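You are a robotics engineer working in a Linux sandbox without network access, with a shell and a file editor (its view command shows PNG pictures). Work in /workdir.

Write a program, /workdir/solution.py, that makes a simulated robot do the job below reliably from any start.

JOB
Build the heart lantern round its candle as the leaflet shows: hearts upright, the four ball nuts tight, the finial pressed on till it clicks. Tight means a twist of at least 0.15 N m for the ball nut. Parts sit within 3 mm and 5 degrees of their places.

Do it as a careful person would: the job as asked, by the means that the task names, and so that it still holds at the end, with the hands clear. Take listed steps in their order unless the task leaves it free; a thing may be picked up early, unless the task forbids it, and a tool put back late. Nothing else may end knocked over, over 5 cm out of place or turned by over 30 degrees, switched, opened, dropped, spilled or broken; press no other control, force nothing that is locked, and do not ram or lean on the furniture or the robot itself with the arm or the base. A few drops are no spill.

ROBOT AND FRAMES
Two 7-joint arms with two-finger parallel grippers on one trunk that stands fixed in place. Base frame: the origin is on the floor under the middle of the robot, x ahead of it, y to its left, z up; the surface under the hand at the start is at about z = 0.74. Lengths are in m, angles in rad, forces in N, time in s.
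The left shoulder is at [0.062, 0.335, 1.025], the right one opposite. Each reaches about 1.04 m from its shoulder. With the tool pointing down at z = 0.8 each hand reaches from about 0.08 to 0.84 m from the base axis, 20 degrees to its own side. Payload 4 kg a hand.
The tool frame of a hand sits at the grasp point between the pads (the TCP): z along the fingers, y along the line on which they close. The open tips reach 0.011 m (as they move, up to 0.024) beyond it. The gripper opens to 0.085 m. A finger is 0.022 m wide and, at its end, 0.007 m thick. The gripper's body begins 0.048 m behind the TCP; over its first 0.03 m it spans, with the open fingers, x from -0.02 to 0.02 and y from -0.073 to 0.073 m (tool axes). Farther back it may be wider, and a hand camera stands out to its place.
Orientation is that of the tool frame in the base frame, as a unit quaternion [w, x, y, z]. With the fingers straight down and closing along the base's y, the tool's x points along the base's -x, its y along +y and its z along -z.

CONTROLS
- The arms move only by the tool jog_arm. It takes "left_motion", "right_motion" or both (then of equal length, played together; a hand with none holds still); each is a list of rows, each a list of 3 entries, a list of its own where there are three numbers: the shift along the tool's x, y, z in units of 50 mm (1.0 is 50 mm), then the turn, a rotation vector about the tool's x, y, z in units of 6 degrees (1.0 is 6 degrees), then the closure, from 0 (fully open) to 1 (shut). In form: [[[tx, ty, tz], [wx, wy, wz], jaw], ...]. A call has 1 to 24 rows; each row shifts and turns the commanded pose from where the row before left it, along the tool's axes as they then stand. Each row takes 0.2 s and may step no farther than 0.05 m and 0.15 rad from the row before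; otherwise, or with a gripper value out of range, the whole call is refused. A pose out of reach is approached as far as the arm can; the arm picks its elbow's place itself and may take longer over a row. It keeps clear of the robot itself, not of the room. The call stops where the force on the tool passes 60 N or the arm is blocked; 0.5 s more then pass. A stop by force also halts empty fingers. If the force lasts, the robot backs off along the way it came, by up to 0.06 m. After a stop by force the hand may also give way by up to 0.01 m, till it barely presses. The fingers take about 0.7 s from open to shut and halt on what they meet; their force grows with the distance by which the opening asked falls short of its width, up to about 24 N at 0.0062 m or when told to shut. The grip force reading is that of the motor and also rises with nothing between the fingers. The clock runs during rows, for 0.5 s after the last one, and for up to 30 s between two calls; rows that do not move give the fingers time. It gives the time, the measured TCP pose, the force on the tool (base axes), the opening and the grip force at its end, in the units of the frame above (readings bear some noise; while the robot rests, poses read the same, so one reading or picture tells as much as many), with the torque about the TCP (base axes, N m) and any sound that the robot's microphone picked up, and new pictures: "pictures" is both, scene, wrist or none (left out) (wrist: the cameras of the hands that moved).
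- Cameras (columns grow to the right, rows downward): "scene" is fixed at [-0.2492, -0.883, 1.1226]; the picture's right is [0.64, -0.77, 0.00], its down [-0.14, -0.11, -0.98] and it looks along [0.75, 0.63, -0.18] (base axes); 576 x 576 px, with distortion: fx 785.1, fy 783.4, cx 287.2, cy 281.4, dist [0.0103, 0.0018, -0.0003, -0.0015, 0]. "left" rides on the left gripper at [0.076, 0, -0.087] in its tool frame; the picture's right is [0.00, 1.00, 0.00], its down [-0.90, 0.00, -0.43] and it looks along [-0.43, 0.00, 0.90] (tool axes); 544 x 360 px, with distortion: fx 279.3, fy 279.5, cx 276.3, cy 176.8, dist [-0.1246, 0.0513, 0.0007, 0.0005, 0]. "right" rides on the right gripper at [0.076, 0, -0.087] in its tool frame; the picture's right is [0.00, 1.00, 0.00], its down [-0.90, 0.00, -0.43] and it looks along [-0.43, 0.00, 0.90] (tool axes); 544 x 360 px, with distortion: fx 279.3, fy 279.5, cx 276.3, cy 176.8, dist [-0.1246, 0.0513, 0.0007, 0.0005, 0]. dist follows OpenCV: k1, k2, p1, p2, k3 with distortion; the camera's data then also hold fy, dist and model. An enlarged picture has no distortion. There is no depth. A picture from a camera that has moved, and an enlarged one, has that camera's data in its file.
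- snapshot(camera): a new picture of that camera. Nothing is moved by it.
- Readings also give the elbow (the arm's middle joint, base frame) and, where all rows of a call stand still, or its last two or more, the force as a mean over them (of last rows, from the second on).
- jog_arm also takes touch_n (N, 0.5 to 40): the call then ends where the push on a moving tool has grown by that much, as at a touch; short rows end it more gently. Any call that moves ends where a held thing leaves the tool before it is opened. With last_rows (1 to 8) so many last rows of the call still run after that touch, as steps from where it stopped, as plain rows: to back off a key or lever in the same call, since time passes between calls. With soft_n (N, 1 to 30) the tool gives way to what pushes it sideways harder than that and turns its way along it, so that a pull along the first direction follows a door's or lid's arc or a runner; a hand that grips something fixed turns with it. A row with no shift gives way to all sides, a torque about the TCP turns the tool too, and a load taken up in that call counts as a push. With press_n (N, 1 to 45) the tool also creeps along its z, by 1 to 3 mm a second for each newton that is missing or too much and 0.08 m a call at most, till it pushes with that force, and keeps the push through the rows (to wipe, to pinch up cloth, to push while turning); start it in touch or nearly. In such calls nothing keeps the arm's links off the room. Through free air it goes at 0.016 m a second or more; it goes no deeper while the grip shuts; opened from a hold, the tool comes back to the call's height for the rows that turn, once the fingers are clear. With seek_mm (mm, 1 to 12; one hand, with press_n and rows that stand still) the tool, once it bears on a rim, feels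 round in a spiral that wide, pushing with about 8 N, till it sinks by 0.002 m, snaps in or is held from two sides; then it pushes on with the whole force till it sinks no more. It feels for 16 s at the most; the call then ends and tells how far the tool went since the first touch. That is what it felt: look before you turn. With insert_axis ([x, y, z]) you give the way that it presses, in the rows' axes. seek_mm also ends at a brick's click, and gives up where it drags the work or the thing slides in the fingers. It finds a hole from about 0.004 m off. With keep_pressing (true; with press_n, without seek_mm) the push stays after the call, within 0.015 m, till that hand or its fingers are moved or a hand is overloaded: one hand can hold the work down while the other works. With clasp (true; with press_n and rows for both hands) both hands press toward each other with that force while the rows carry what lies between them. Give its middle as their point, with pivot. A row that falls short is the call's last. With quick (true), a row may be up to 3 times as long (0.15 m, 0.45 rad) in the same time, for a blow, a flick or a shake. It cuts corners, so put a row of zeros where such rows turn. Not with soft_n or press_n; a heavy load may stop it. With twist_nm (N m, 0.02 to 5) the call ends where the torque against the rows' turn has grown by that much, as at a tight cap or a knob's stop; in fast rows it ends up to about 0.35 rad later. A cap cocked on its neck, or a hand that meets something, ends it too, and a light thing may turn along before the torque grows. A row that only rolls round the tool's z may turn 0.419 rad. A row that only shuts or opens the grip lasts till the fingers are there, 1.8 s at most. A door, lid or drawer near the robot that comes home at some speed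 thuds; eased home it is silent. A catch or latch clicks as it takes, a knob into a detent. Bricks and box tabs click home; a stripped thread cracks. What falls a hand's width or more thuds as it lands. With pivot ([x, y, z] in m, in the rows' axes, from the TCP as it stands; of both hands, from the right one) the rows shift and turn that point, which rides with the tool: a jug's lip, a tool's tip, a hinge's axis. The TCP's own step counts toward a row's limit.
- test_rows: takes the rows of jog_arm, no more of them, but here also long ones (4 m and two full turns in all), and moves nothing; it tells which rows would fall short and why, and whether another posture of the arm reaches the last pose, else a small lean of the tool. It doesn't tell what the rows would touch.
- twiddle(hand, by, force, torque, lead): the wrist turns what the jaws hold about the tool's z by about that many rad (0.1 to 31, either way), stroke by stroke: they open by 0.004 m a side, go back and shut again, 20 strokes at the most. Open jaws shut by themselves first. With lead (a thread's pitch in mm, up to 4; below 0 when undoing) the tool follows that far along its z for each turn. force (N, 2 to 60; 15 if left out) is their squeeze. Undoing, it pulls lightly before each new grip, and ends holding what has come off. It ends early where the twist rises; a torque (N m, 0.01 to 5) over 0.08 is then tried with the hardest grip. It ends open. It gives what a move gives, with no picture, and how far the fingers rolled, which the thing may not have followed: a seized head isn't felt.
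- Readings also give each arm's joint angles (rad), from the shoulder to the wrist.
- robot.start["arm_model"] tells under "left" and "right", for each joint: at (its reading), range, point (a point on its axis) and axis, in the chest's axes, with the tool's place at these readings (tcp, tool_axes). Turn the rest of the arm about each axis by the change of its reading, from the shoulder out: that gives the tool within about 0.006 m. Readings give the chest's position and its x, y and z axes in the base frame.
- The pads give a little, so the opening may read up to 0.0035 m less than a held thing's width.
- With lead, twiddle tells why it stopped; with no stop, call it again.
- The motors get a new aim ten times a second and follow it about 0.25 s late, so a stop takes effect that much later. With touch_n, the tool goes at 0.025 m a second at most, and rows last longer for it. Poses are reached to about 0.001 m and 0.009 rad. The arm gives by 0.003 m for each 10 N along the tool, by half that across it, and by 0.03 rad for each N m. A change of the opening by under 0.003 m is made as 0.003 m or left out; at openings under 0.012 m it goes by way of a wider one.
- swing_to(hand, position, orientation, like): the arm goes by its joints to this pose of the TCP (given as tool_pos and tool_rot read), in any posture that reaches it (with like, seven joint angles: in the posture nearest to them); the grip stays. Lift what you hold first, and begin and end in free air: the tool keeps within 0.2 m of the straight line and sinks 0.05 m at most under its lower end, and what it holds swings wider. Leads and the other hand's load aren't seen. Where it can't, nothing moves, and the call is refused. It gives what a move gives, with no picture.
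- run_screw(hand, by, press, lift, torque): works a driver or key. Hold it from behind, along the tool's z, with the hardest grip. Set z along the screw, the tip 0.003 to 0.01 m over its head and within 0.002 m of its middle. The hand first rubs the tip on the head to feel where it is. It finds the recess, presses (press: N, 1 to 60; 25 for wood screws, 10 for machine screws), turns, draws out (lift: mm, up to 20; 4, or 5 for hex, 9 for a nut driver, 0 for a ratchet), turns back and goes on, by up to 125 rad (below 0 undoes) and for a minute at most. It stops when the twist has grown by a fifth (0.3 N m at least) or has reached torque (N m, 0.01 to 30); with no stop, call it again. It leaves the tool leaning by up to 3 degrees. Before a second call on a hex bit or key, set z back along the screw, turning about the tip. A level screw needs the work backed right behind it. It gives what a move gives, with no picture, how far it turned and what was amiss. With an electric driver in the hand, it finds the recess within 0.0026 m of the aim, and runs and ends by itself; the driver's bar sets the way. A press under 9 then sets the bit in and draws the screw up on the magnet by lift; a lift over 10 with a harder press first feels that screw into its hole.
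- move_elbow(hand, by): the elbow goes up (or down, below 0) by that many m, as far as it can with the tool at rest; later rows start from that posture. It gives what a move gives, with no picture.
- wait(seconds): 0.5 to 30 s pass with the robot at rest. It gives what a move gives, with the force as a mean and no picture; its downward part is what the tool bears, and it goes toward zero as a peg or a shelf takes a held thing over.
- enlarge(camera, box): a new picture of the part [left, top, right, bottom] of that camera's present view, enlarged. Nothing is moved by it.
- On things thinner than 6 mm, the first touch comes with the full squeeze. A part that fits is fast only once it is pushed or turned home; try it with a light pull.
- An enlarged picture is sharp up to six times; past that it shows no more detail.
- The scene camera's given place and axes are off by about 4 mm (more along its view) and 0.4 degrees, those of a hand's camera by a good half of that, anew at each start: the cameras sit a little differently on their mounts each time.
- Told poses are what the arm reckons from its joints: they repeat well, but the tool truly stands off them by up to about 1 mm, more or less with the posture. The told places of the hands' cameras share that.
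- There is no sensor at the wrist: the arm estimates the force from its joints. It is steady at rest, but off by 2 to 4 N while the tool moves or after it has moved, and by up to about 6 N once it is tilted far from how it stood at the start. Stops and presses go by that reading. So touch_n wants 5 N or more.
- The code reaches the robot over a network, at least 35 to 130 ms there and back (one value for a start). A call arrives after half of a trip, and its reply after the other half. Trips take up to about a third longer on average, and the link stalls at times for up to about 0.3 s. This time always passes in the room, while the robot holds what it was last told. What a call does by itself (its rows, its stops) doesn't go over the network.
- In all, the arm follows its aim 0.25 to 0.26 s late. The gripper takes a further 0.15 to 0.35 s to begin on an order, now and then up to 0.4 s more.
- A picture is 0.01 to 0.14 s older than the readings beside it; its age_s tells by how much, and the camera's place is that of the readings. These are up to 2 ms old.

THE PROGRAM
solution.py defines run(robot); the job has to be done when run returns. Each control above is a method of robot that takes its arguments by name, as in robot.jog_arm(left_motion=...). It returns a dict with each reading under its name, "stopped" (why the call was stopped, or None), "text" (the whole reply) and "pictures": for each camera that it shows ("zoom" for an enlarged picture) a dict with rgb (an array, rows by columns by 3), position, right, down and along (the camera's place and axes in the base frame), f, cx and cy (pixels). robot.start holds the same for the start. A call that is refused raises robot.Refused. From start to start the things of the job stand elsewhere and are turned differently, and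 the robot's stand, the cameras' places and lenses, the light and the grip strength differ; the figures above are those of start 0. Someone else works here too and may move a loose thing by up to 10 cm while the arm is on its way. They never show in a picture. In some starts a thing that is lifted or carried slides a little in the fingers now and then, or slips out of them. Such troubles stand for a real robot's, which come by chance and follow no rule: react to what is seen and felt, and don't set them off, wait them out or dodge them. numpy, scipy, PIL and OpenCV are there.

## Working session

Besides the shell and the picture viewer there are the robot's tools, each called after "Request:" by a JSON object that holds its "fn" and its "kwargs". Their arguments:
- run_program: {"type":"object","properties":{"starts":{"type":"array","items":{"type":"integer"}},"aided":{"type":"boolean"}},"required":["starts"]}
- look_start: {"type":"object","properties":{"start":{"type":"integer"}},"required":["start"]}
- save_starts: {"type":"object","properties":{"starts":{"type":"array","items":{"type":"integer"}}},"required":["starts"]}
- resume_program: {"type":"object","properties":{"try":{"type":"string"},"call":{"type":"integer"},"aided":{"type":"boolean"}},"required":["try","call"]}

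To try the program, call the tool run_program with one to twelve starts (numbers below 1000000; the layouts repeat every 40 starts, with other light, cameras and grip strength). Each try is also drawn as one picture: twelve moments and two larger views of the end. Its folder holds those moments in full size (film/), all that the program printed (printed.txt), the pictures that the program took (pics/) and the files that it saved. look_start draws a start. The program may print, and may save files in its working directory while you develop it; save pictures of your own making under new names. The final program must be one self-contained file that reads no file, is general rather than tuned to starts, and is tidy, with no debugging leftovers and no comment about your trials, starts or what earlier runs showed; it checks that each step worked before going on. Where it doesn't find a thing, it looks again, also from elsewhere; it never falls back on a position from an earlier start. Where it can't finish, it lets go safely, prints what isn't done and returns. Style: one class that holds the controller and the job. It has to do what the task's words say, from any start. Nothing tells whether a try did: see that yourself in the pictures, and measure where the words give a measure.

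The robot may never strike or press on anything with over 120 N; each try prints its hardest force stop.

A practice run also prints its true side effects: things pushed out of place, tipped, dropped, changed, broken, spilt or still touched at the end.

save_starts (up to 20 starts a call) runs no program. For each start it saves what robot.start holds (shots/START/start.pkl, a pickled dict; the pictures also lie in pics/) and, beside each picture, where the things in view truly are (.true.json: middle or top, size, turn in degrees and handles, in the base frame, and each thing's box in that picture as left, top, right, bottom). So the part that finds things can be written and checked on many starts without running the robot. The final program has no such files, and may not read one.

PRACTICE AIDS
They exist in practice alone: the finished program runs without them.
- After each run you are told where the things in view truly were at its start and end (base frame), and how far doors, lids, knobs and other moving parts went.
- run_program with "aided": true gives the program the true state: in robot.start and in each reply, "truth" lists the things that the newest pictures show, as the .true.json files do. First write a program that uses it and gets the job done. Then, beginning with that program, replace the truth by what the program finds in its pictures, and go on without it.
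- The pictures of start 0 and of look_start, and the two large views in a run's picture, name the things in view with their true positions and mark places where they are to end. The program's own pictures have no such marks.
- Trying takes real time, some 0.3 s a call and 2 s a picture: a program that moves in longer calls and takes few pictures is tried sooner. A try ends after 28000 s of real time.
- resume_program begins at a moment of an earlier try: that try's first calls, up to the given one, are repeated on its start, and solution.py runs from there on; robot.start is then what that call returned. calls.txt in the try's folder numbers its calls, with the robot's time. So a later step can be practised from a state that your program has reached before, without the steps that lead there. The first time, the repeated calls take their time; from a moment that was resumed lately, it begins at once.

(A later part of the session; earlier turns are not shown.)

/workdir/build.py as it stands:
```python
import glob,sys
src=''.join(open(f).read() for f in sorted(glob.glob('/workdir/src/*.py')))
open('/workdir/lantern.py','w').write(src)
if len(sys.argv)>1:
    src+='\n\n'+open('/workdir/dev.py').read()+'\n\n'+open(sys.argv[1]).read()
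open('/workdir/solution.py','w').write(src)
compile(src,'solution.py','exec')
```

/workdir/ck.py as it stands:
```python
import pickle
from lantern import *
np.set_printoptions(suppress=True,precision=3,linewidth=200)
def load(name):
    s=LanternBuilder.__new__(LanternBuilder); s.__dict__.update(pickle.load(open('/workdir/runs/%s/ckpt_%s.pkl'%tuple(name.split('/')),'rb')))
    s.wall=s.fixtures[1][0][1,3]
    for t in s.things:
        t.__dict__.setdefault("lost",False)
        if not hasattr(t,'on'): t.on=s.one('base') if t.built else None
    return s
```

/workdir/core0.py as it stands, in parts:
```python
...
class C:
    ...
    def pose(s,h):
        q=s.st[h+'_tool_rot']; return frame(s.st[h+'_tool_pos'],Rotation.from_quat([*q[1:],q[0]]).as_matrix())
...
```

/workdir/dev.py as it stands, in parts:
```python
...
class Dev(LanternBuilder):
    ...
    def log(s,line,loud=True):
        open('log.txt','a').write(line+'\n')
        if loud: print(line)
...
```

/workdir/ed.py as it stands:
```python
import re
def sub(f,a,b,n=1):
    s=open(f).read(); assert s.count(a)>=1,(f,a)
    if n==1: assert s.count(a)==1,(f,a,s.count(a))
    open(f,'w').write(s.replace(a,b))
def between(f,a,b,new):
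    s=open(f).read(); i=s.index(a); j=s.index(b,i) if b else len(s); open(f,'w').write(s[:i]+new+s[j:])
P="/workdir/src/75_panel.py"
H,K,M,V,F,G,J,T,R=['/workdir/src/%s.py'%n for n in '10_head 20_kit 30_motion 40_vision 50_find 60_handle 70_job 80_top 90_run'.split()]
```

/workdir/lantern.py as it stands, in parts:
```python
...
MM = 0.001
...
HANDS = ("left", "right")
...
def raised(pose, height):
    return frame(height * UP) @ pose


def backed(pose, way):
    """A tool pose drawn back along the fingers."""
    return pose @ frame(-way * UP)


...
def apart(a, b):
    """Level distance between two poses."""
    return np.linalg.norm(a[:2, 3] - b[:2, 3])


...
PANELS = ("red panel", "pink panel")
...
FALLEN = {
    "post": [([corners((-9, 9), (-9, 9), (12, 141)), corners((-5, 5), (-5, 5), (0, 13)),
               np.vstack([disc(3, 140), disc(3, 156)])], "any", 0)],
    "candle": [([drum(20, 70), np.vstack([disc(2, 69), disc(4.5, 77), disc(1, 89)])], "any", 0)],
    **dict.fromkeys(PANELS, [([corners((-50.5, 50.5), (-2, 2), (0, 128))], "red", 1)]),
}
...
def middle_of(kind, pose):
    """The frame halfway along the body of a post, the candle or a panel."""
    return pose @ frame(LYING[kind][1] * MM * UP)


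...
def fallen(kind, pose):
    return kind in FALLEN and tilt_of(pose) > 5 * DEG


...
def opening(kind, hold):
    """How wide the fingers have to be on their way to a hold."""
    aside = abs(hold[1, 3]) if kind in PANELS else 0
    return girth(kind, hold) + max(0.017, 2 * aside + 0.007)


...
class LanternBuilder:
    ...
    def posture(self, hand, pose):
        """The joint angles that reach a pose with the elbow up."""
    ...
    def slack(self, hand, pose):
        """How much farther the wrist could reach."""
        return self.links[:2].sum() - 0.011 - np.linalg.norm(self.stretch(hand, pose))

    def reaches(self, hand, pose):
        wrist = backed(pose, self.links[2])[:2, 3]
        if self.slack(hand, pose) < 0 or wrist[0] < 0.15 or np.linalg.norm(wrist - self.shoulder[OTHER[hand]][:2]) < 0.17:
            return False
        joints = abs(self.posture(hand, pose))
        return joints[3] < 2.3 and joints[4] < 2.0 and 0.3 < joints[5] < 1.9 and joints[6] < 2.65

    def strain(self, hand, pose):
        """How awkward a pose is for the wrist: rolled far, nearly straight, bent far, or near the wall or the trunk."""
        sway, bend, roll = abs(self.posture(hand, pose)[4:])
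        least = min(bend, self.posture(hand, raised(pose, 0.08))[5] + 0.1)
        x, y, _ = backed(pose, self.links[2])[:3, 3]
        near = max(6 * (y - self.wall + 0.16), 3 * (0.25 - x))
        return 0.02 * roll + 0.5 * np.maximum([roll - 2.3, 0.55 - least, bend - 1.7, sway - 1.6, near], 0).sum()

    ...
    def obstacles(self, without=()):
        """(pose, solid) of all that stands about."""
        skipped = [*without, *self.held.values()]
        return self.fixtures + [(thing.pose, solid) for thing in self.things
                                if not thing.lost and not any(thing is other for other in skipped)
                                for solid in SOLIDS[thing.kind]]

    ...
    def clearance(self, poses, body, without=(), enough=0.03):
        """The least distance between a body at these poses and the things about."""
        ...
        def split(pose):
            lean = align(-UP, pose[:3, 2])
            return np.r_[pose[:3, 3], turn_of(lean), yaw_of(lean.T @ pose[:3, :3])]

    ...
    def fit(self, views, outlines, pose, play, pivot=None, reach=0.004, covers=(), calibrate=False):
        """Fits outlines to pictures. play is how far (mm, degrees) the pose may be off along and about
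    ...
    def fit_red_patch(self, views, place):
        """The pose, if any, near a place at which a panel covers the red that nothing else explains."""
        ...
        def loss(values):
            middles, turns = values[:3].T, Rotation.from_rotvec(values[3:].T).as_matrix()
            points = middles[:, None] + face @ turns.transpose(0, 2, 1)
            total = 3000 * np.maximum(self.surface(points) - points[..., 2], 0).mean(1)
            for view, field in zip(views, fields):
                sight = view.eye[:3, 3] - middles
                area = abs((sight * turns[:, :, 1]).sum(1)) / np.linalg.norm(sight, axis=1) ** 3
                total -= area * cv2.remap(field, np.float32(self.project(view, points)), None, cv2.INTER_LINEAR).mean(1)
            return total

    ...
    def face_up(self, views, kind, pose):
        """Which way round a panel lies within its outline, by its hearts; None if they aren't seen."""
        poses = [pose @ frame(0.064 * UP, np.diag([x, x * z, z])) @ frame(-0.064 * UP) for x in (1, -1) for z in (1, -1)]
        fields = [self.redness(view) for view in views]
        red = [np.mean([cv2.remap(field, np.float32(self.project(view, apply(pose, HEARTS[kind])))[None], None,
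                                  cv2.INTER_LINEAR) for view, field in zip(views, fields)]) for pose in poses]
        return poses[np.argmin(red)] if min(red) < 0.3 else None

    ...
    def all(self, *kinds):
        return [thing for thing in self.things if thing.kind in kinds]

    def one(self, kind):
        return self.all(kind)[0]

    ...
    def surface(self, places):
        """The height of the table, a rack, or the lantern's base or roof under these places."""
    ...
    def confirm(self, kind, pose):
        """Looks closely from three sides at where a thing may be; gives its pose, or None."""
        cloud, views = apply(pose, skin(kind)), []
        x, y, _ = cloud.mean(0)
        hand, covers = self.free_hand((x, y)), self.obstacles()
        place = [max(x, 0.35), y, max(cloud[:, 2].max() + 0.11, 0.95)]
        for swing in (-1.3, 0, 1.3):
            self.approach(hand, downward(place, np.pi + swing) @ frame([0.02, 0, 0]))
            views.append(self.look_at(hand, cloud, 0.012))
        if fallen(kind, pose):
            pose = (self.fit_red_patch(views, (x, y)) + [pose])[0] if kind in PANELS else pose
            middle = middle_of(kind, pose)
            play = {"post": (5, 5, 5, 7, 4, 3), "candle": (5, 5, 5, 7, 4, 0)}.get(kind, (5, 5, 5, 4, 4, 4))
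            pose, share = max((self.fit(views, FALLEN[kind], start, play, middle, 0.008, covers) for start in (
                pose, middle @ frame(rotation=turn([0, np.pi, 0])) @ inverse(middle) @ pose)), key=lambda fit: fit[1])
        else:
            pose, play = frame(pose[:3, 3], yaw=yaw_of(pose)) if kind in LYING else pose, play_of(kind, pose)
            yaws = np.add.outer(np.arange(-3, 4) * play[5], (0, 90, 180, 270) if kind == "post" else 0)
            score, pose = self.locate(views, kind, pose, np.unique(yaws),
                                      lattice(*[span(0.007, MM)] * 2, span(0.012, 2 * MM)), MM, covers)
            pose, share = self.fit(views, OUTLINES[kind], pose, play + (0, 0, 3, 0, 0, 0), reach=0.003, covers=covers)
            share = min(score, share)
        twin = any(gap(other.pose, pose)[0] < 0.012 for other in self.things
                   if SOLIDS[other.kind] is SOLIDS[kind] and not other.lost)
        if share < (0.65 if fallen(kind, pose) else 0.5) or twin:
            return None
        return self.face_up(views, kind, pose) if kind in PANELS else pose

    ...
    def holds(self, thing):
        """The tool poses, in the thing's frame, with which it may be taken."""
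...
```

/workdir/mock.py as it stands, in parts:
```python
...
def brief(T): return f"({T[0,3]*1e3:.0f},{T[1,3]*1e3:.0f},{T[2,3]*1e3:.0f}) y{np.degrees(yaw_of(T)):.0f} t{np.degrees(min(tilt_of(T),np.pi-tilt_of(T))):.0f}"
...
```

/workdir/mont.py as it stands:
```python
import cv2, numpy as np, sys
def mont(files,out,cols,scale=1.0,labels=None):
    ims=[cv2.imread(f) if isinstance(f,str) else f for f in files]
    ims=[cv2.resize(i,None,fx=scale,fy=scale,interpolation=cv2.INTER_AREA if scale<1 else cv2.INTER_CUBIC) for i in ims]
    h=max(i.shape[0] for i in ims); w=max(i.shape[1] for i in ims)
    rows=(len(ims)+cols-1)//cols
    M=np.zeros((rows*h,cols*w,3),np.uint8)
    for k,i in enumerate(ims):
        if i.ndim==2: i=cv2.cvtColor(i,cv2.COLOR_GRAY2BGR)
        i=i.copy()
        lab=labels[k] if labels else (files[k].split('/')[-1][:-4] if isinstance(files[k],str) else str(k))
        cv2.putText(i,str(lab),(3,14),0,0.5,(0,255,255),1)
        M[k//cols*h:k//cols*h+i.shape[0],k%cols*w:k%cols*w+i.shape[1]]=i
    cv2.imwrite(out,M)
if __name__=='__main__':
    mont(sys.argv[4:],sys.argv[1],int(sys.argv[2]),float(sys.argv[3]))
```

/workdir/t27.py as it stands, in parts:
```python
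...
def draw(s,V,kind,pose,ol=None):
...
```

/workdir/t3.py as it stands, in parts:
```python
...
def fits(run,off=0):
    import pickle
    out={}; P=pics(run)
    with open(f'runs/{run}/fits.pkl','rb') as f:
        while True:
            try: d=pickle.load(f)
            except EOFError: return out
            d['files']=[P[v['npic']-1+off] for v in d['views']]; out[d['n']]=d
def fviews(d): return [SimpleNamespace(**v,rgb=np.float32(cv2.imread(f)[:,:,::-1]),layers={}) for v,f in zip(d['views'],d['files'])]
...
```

```bash
cd /workdir && grep -E "^  #(21[5-9]|22[0-4]|29[3-9]|30[0-2]|36[2-8]) " runs/035_start126/log.txt | cut -c1-150; python3 mont.py v/a.png 3 0.8 runs/035_start126/pics/162_zoom.png runs/035_start126/pics/183_zoom.png runs/035_start126/pics/219_scene.png; ls runs/035_start126/film
```

```text
  #215 t356 l  (595.3,271.2,797.8) y90.4 t48.1 F [-2.2, -1.5, -0.1] Mz -0.15 w17.9 q0.4,-2.2   
  #216 t357 l  (595.2,270.8,971.5) y90.4 t48.1 F [-1.5, -2.7, 0.9] Mz -0.01 w17.9 q0.4,-2.0   
  #217 t359 l  (562.8,273.3,971.2) y50.8 t42.0 F [-1.9, -1.5, 0.6] Mz -0.25 w17.9 q0.2,-1.4   
  #218 t361 l  (530.1,276.2,971.4) y28.2 t38.9 F [-2.1, -2.1, 0.7] Mz -0.12 w17.9 q0.1,-0.9   
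  #219 t363 l  (497.0,279.4,971.4) y3.8 t39.3 F [-2.4, -1.9, 0.8] Mz -0.18 w17.9 q-0.1,-0.3   
  #220 t365 l  (469.7,281.9,971.5) y-29.6 t41.9 F [-2.6, -2.3, 1.4] Mz -0.21 w17.9 q-0.3,0.1   
  #221 t367 l  (470.2,281.6,879.5) y-29.5 t42.5 F [-2.9, -3.0, 19.6] Mz -0.39 w17.9 q-0.3,0.1   
  #222 t368 l  (471.1,281.2,877.0) y-29.5 t41.8 F [-2.9, -2.5, 1.1] Mz -0.2 w17.9 q-0.3,0.1 {'touch_n': 5} STOP 3: touch 
  #223 t369 l  (470.3,281.8,876.8) y-29.5 t41.8 F [-2.9, -2.1, 0.5] Mz -0.11 w35.2 q-0.3,0.1   
  #224 t370 l  (498.5,264.6,913.4) y-29.6 t41.9 F [-2.5, -1.4, 0.7] Mz -0.14 w35.2 q-0.3,0.1   
  #293 t486 l  (589.8,271.2,780.9) y75.0 t48.0 F [-1.3, -2.7, 1.4] Mz 0.1 w17.9 q0.2,-2.3   
  #294 t487 l  (590.0,271.2,797.9) y75.0 t48.0 F [-2.4, -2.2, -0.7] Mz -0.11 w17.9 q0.2,-2.3   
  #295 t489 l  (590.1,271.7,973.0) y74.9 t48.0 F [-1.3, -1.3, 0.7] Mz -0.08 w17.9 q0.2,-2.1   
  #296 t491 l  (546.9,275.0,972.7) y31.8 t37.4 F [-2.7, -2.1, 0.0] Mz -0.2 w17.9 q-0.0,-1.2   
  #297 t493 l  (507.8,278.2,973.5) y8.6 t35.8 F [-2.0, -3.0, 0.1] Mz -0.24 w17.9 q-0.2,-0.5   
  #298 t496 l  (469.4,281.4,972.9) y-30.1 t42.2 F [-2.1, -2.8, -0.7] Mz -0.29 w17.9 q-0.4,0.1   
  #299 t497 l  (469.5,281.3,879.0) y-30.0 t42.9 F [-3.5, -2.6, 13.9] Mz -0.12 w17.9 q-0.4,0.0   
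  #300 t498 l  (469.4,281.6,878.6) y-30.1 t42.4 F [-2.0, -2.1, 0.3] Mz -0.08 w17.9 q-0.4,0.0 {'touch_n': 5} STOP 2: touch 
  #301 t499 l  (469.4,281.7,878.5) y-30.1 t42.4 F [-1.8, -2.1, -0.6] Mz -0.09 w35.2 q-0.4,0.0   
  #302 t501 l  (498.7,264.6,915.5) y-30.0 t42.3 F [-4.0, -3.1, 0.4] Mz -0.27 w35.2 q-0.4,0.1   
  #362 t607 l  (547.0,275.0,971.9) y31.7 t37.7 F [-1.6, -1.5, -0.6] Mz -0.03 w17.9 q0.2,-1.1   
  #363 t609 l  (509.2,279.2,971.7) y8.8 t36.1 F [-1.5, -1.4, -0.1] Mz -0.03 w17.9 q-0.0,-0.4   
  #364 t611 l  (469.9,282.6,971.7) y-29.8 t42.1 F [-2.3, -2.5, -0.1] Mz -0.11 w17.9 q-0.2,0.2   
  #365 t613 l  (470.7,282.0,879.7) y-29.9 t42.6 F [-1.9, -3.4, 18.9] Mz -0.24 w17.9 q-0.2,0.1   
  #366 t615 l  (471.3,281.6,857.8) y-29.8 t42.3 F [-2.5, -1.3, -0.5] Mz -0.03 w17.9 q-0.2,0.1 {'touch_n': 5} STOP 6: touch 
  #367 t616 l  (470.3,281.7,858.1) y-29.8 t42.3 F [-1.9, -1.3, 0.2] Mz 0.02 w35.2 q-0.2,0.1   
  #368 t617 l  (499.2,265.6,895.2) y-29.8 t42.3 F [-2.0, -1.5, -0.3] Mz 0.04 w35.2 q-0.2,0.1   
00_0s.png
01_41s.png
02_78s.png
03_114s.png
04_162s.png
05_226s.png
06_310s.png
07_438s.png
08_582s.png
09_664s.png
10_774s.png
11_857s.png
```

View /workdir/v/a.png

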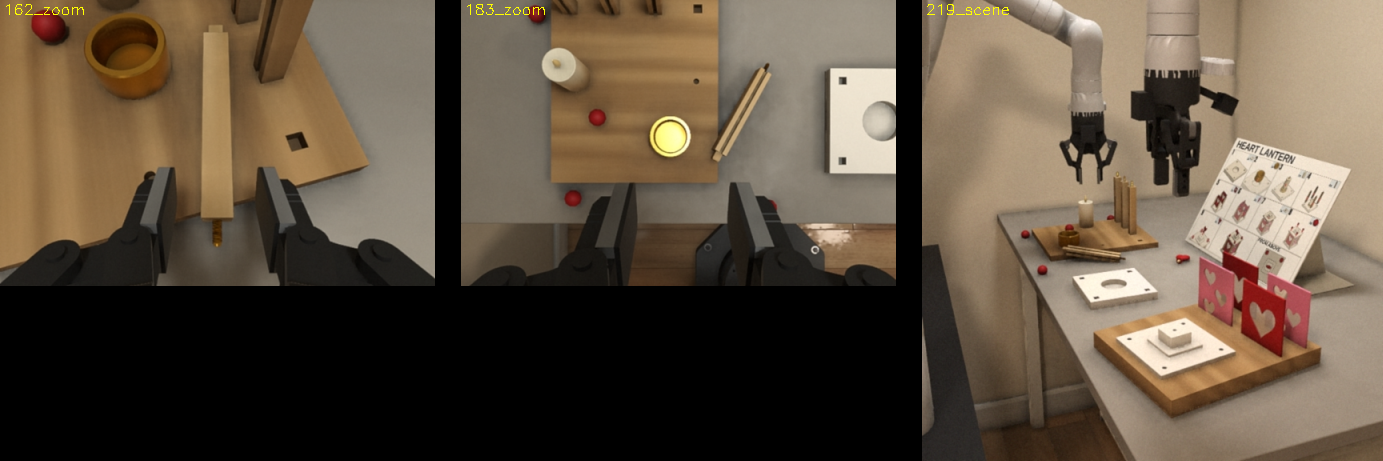

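```bash
cd /workdir && for k in 129 139; do grep "TROUBLE\|RECOVERED" runs/035_start$k/log.txt | cut -c1-180 | head -4; done; cat > t35.py <<'E'
import ck,sys
from mock import *
for name in sys.argv[1:]:
    s=ck.load(name); t=[t for t in s.all('post') if fallen('post',t.pose)][0]
    print(name,brief(t.pose),brief(middle_of('post',t.pose)),'front',s.front,'wall',s.wall,[ (o.kind,brief(o.pose)) for o in s.things if o is not t and apart(o.pose,middle_of('post',t.pose))<.2])
    for hand in HANDS:
        for h in s.holds(t):
            p=t.pose@h
            if s.reaches(hand,p):
                body=s.body(opening('post',h)); print(hand,brief(p),round(s.strain(hand,p),2),round(s.clearance([backed(p,w) for w in(.008,.03,.06)],body,[t])*1e3,1),round(s.clearance([raised(p,MM)],body,[t])*1e3,1))
E
python3 t35.py 035_start129/trouble 035_start139/trouble | head -70
```

```text
  RECOVERED post #118-139 (416.7,410.0,813.3) y180.0 t25.0 -> (391.8,407.5,749.3) y-88.7 t89.8
  TROUBLE #139 there is no room or reach to take the post | turn_over>stage>shift>take>grasp
  TROUBLE #140 there is no room or reach to take the post | turn_over>stage>shift>take>grasp
  TROUBLE #141 there is no room or reach to take the post | turn_over>stage>shift>take>grasp
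  TROUBLE #143 the post slipped from the fingers | carry>settle>travel>follow>check_hold
  RECOVERED post #144-167 (593.8,38.2,966.5) y89.5 t0.1 -> (625.0,3.5,748.3) y-10.1 t89.9
  RECOVERED post #205-228 (645.0,180.0,831.5) y165.0 t0.0 -> (644.6,179.8,831.8) y-104.7 t0.0
  TROUBLE #255 the post slipped from the fingers | carry>settle>travel>follow>check_hold
035_start129/trouble (468,409,750) y-89 t90 (392,407,749) y-89 t90 front 0.3490000000000004 wall 0.54 [('candle', '(459,260,755) y30 t0'), ('nut', '(582,347,749) y0 t0')]
left (392,408,768) y1 t0 0.19 12.9 5.9
left (396,408,768) y1 t12 0.09 10.8 3.9
left (369,407,768) y1 t12 0.09 10.7 3.9
left (418,408,768) y1 t0 0.17 13.0 6.0
left (422,408,768) y1 t12 0.09 10.8 4.0
035_start139/trouble (715,73,750) y153 t90 (750,141,750) y153 t90 front 0.39500000000000046 wall 0.54 [('post', '(679,328,743) y88 t0'), ('cup', '(583,245,755) y0 t0')]
right (751,133,768) y53 t38 0.02 3.8 -1.5
right (739,110,768) y53 t38 0.02 2.1 -1.5
```

```bash
cd /workdir && cat > t36.py <<'E'
import ck,sys
from mock import *
s=ck.load('035_start139/trouble'); t=[t for t in s.all('post') if fallen('post',t.pose)][0]
print(s.shoulder,s.links,brief(s.one('leaflet').pose))
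for h in s.holds(t)[::5]:
    p=t.pose@h; print(brief(p),round(s.slack('left',p),3),s.posture('left',p).round(2))
E
python3 t36.py; grep "TROUBLE\|RECOVERED" runs/035_start139/log.txt | cut -c1-180 | head -8
```

```text
{'left': array([0.058, 0.335, 1.025]), 'right': array([ 0.058, -0.335,  1.025])} [0.421 0.314 0.31 ] (841,-75,740) y0 t31
(754,139,768) y63 t13 -0.07 [ 0.29  1.47  0.    0.11  0.04  1.8  -1.39]
(754,139,768) y-117 t13 -0.07 [0.29 1.47 0.   0.11 0.04 1.8  1.75]
(766,163,768) y63 t13 -0.075 [ 0.26  1.47  0.    0.11  0.05  1.79 -1.35]
(766,163,768) y-117 t13 -0.075 [0.26 1.47 0.   0.11 0.05 1.79 1.79]
(742,115,768) y63 t13 -0.065 [ 0.33  1.47  0.    0.11  0.03  1.8  -1.42]
(742,115,768) y-117 t13 -0.065 [0.33 1.47 0.   0.11 0.03 1.8  1.72]
  TROUBLE #143 the post slipped from the fingers | carry>settle>travel>follow>check_hold
  RECOVERED post #144-167 (593.8,38.2,966.5) y89.5 t0.1 -> (625.0,3.5,748.3) y-10.1 t89.9
  RECOVERED post #205-228 (645.0,180.0,831.5) y165.0 t0.0 -> (644.6,179.8,831.8) y-104.7 t0.0
  TROUBLE #255 the post slipped from the fingers | carry>settle>travel>follow>check_hold
  RECOVERED post #256-279 (677.1,269.6,964.6) y88.6 t0.1 -> (749.9,141.0,749.6) y153.0 t90.0
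  TROUBLE #279 there is no room or reach to take the post | turn_over>stage>shift>take>grasp
  TROUBLE #280 there is no room or reach to take the post | turn_over>stage>shift>take>grasp
  TROUBLE #281 there is no room or reach to take the post | turn_over>stage>shift>take>grasp
```

```bash
cd /workdir && grep "TROUBLE\|RECOVERED\|sight #.*q0\.[0-4]" runs/035_start134/log.txt | cut -c1-180 | head -12; ls runs/035_start134/*.jpg | tail -30 | xargs -n1 basename | tr '\n' ' '
```

```text
  TROUBLE #173 dropped on purpose at (693.1,-249.8,940.0) y-50.2 t0.1 | stretch>attempt>advance>fit_panel>find_grooves
  fit29 sight #192 (696.4,-253.7,816.9) y-52.2 t27.4 d [0.1 2.7 0.6] q0.20
  fit30 sight #192 (736.1,-210.0,930.5) y127.8 t27.4 d [-0.9  1.9  1.3] q0.20
  fit32 sight #219 (697.1,-254.1,818.8) y-52.5 t26.4 d [-0.4  3.4  1.7] q0.21
  fit33 sight #219 (734.0,-210.7,933.4) y127.5 t26.4 d [-1.6  1.   3. ] q0.21
  fit35 sight #246 (718.1,-230.0,869.2) y-58.0 t24.4 d [-1.5  0.3 -1.4] q0.13
  fit36 sight #246 (698.2,-278.9,985.8) y122.0 t24.4 d [-0.2  3.2  0.1] q0.13
  fit37 sight #264 (696.8,-253.4,821.3) y-52.5 t27.2 d [-0.5  4.1  3.4] q0.20
  fit38 sight #264 (736.6,-210.6,935.2) y127.5 t27.2 d [-0.6  1.5  4.4] q0.20
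  fit39 sight #282 (695.6,-252.1,811.0) y-52.6 t24.9 d [-1.6  3.1 -3.8] q0.20
  fit40 sight #282 (734.9,-215.2,927.1) y127.4 t24.9 d [-0.6 -2.9 -2.1] q0.20
  fit41 sight #309 (718.2,-232.2,863.5) y-52.3 t13.7 d [-1.8 -2.9  9.5] q0.40
fit013_spot.jpg fit014_sight.jpg fit015_sight.jpg fit016_sight.jpg fit017_sight.jpg fit018_spot.jpg fit019_spot.jpg fit020_sight.jpg fit021_sight.jpg fit022_sight.jpg fit023_sight.jpg fit024_spot.jpg fit025_spot.jpg fit026_sight.jpg fit027_sight.jpg fit028_spot.jpg fit029_sight.jpg fit030_sight.jpg fit031_confirm.jpg fit032_sight.jpg fit033_sight.jpg fit034_confirm.jpg fit035_sight.jpg fit036_sight.jpg fit037_sight.jpg fit038_sight.jpg fit039_sight.jpg fit040_sight.jpg fit041_sight.jpg fit042_sight.jpg 
```

View /workdir/runs/035_start134/fit029_sight.jpg

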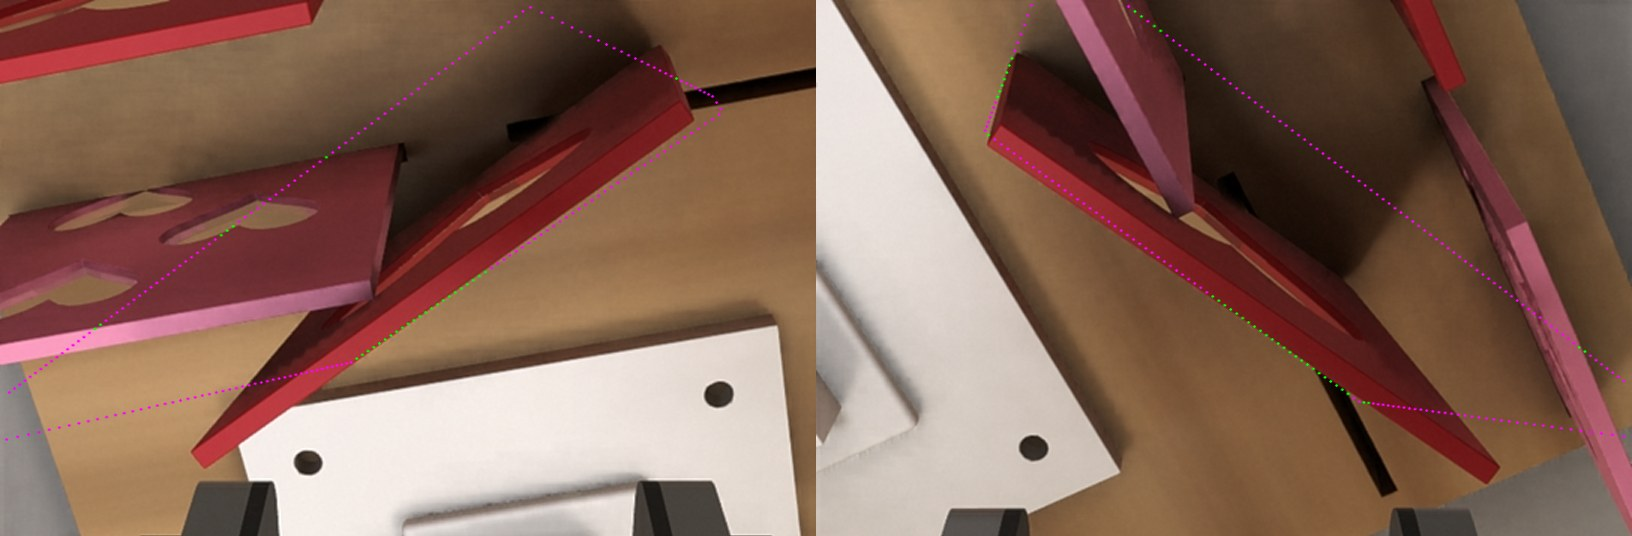

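```bash
cd /workdir && cat t3.py | head -60; cat t27.py
```

```text
import json,sv
from lantern import *
import lantern
def jview(f):
    d=json.load(open(f[:-4]+'.json')); d['rgb']=cv2.imread(f)[:,:,::-1]
    s=LanternBuilder.__new__(LanternBuilder); s.mount={'left':np.eye(4)}; s.reading={'left_grip_width':0.085}
    return s.view_of('left',d)
def orth(v,c,z,half,res,yaw=0):
    g=np.arange(-half,half,res); X,Y=np.meshgrid(g,g)
    P=apply(frame([c[0],c[1],z],yaw=yaw),np.stack([-Y,-X,0*X],-1))
    u=LanternBuilder.project(v,P).astype(np.float32)
    return cv2.remap(v.rgb[:,:,::-1].astype(np.uint8),u[...,0],u[...,1],cv2.INTER_CUBIC)
def grid(im,step):
    im=im.copy(); n=im.shape[0]//2
    for k in range(-40,41):
        p=int(n+k*step); ov=im.copy(); cv2.line(ov,(p,0),(p,9999),(255,255,0),1); cv2.line(ov,(0,p),(9999,p),(255,255,0),1); im=cv2.addWeighted(ov,.6 if k==0 else .2,im,.4 if k==0 else .8,0)
    return im
if __name__=='__main__':
    v=jview('runs/003_start0/pics/022_zoom.png')
    m=(v.rgb[...,0]>2.2*v.rgb[...,1]); ys,xs=np.nonzero(m)
    ray=v.eye[:3,:3]@np.r_[(np.array([xs.mean(),ys.mean()])-v.middle)/v.focus,1]; c=v.eye[:3,3]+ray*(0.7475-v.eye[2,3])/ray[2]; print(c,v.eye[:3,3])
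    a=grid(orth(v,c,0.7475,0.035,0.0001,np.radians(-137)),50)
    V=sv.load(0)
    b=grid(orth(V[0],(0.59,-0.301),0.778,0.0875,0.00025,np.radians(4)),40)
    cv2.imwrite('v/a.png',np.hstack([a,b]))
    for k in (0,9,11,13):
        print(k,[ (t['name'],t['centre'],t['size'],t['yaw'],t['tilt']) for v in sv.load(k) for t in v.truth or [] if 'finial' in t['name']][:1])
def cview(run,k,ck,hand='left',width=0.05):
    """k-th picture taken (1-based)"""
    import pickle,glob
    d=pickle.load(open(ck if '/' in ck else f'runs/{run}/ckpt_{ck}.pkl','rb'))
    s=LanternBuilder.__new__(LanternBuilder); s.__dict__.update(d); s.reading[hand+'_grip_width']=width
    f=pics(run)[k-1]; p=json.load(open(f[:-4]+'.json')); p['rgb']=cv2.imread(f)[:,:,::-1]
    return s,s.view_of(hand,p)
def pics(run):
    import glob
    return sorted([f for f in glob.glob(f'runs/{run}/pics/*.png') if '/000_' not in f],key=lambda f:int(f.split('/')[-1].split('_')[0]))
def fits(run,off=0):
    import pickle
    out={}; P=pics(run)
    with open(f'runs/{run}/fits.pkl','rb') as f:
        while True:
            try: d=pickle.load(f)
            except EOFError: return out
            d['files']=[P[v['npic']-1+off] for v in d['views']]; out[d['n']]=d
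def fviews(d): return [SimpleNamespace(**v,rgb=np.float32(cv2.imread(f)[:,:,::-1]),layers={}) for v,f in zip(d['views'],d['files'])]
S=LanternBuilder.__new__(LanternBuilder)
def polar(v,T,z,r0,r1,res=0.02):
    r=np.arange(r0,r1,res); a=np.arange(0,360,.5)*DEG
    P=np.stack([np.outer(r,np.cos(a)),np.outer(r,np.sin(a)),np.full((len(r),len(a)),z)],-1)*MM
    u=np.float32(LanternBuilder.project(v,apply(T,P))); im=cv2.remap(v.rgb[:,:,::-1].astype(np.uint8),u,None,cv2.INTER_CUBIC)
    for k in range(int(r0)+1,int(r1)+1):
        y=int((k-r0)/res); cv2.line(im,(0,y),(720,y),(255,255,0),1); cv2.putText(im,str(k),(2,y-2),0,.4,(0,255,255))
    return im
import t3,ck,os,json,re,time,glob,sys
from lantern import *
from mock import brief
def case(r,k=0):
    P=t3.pics(r); L=open(f'runs/{r}/log.txt').read()
    m=list(re.finditer(r'TROUBLE #(\d+) (.*)',L)); i=[j for j,x in enumerate(m) if 'slipped' in x.group(2)][k]
    s=ck.load(f'{r}/trouble{i+1}') if os.path.exists(f'runs/{r}/ckpt_trouble{i+1}.pkl') else ck.load(f'{r}/trouble')
    n=int(m[i].group(1)); k=[j for j,p in enumerate(P) if 'scene' in p and int(p.split('/')[-1].split('_')[0])>n][0]
    t=[t for t in s.things if t.lost][0]; hand='right' if t.pose[1,3]<0 else 'left'; V=[]
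    for f in P[k+1:k+4]:
        p=json.load(open(f[:-4]+'.json')); p['rgb']=cv2.imread(f)[:,:,::-1]; V.append(s.view_of(hand,p))
    return s,t,V
def draw(s,V,kind,pose,ol=None):
    ims=[]
    for v in V:
        im=np.ascontiguousarray(v.rgb[:,:,::-1].astype(np.uint8))
        for cl,_,_ in ol or FALLEN[kind]:
            for p in s.contour(v,cl,pose,None,6)[1]: cv2.circle(im,tuple(np.int32(p)),1,(0,255,0),-1)
        if kind in HEARTS:
            for p in s.project(v,apply(pose,HEARTS[kind])): cv2.circle(im,tuple(np.int32(p)),1,(255,0,0),-1)
        ims.append(im)
    return np.hstack(ims)
if __name__=='__main__':
    out=[]
    for r in '028_start15 031_start19 031_start44 032_start91'.split():
        s,t,V=case(r); t0=time.time(); pose,sc=s.fit_red_patch(V,t.pose[:2,3]); print(r,t.kind,brief(t.pose),'->',brief(pose@frame(.064*UP)),round(sc,2),round(time.time()-t0,1))
        pose,q=s.fit(V,FALLEN[t.kind],pose,(5,5,5,4,4,4),pose@frame(.064*UP),.008,s.obstacles()); print('  ',brief(pose@frame(.064*UP)),q)
        p2=s.face_up(V,t.kind,pose); out.append(draw(s,V,t.kind,pose if p2 is None else p2))
    cv2.imwrite('v/a.png',cv2.resize(np.vstack(out),None,fx=.8,fy=.8,interpolation=cv2.INTER_AREA))
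```

```bash
cd /workdir && python3 - <<'E'
from ed import *
sub(V,'''            total = 3000 * np.maximum(self.surface(points) - points[..., 2], 0).mean(1)
''','''            height = points[..., 2] - self.surface(points)
            total = 3000 * np.maximum(-height, 0).mean(1) + 300 * np.maximum(height.min(1) - 0.006, 0)
''')
sub(F,'''            play = {"post": (5, 5, 5, 7, 4, 3), "candle": (5, 5, 5, 7, 4, 0)}.get(kind, (5, 5, 5, 4, 4, 4))
''','''            play = (5, 5, 5, 4, 4, 4) if kind in PANELS else (5, 5, 5, 7, 4, 0)
''')
E
python3 build.py; cat > t37.py <<'E'
import t3,ck,os,re,time,sys,glob,pickle
from lantern import *
from mock import brief
from t27 import draw
out=[]
for run,which in [a.split(':') for a in sys.argv[1:]]:
    F=t3.fits(run); L=open(f'runs/{run}/log.txt').read()
    for n in map(int,which.split(',')):
        d=F[n]; V=t3.fviews(d); call=d['views'][-1]['n']
        cks=[(int(m.group(2)),m.group(1)) for m in re.finditer(r'== CKPT (\S+) call (\d+)',L) if int(m.group(2))<=call]
        s=ck.load(f'{run}/{cks[-1][1]}'); t=[t for t in s.all(*PANELS) if t.lost or fallen(t.kind,t.pose)][0]; t.lost=True
        place=middle_of(t.kind,d['pose'])[:2,3]; r=s.fit_red_patch(V,place)
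        if not r: print(run,n,'none'); continue
        pose,q=s.fit(V,FALLEN[t.kind],r[0],(5,5,5,4,4,4),middle_of(t.kind,r[0]),.008,s.obstacles()); p2=s.face_up(V,t.kind,pose)
        print(run,n,t.kind,'old',brief(middle_of(t.kind,d['out'][0])),round(d['out'][1],2),'new',brief(middle_of(t.kind,pose)),round(q,2),p2 is not None)
        out.append(draw(s,V,t.kind,pose if p2 is None else p2))
cv2.imwrite('v/a.png',cv2.resize(np.vstack(out[:4]),None,fx=.8,fy=.8,interpolation=cv2.INTER_AREA))
E
grep "TROUBLE\|RECOVERED\|sight #.*q0\.[0-5]" runs/035_start123/log.txt | cut -c1-150 | tail -22 | head -12; python3 t37.py 035_start134:29,32,37
```

```text
  TROUBLE #186 dropped on purpose at (615.7,-174.7,940.0) y-94.7 t0.1 | stretch>attempt>advance>fit_panel>find_grooves
  RECOVERED red panel #187-205 (615.7,-174.8,1004.0) y-94.7 t0.1 -> (613.5,-19.6,753.2) y41.0 t84.1
  RECOVERED red panel #212-235 (663.0,30.4,753.2) y41.0 t84.1 -> (655.0,21.1,741.6) y39.9 t90.0
  RECOVERED red panel #244-265 (603.0,141.1,741.6) y59.9 t90.0 -> (609.0,137.3,741.7) y60.1 t89.8
  RECOVERED red panel #301-324 (493.0,147.3,741.7) y90.1 t89.8 -> (497.6,146.5,741.9) y90.1 t89.9
  RECOVERED red panel #351-373 (413.0,146.5,741.9) y90.1 t89.9 -> (413.2,146.7,741.8) y-88.8 t89.9
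  TROUBLE #448 dropped on purpose at (565.4,-101.8,940.0) y-35.2 t0.1 | stretch>attempt>advance>fit_panel>find_grooves
  RECOVERED pink panel #449-468 (565.3,-101.7,1004.0) y-35.2 t0.1 -> (488.9,-23.8,791.1) y28.1 t89.9
  fit53 sight #494 (500.1,-91.8,791.1) y3.0 t88.2 d [-4.4 -2.   3. ] q0.30
  fit54 sight #494 (492.6,35.9,795.1) y-177.0 t88.2 d [-0.5 -1.6  0.9] q0.30
  fit56 sight #522 (500.2,-91.6,790.7) y2.6 t87.5 d [-5.4 -0.3 -4.5] q0.30
  fit57 sight #522 (493.4,36.1,796.2) y-177.4 t87.5 d [2.  0.4 8.1] q0.30
035_start134 29 red panel old (716,-232,874) y-52 t27 0.2 new (707,-227,838) y-97 t56 0.15 True
035_start134 32 red panel old (716,-232,876) y-53 t26 0.21 new (706,-242,834) y-53 t10 0.81 True
035_start134 37 red panel old (717,-232,878) y-52 t27 0.2 new (706,-242,833) y-52 t10 0.79 True
```

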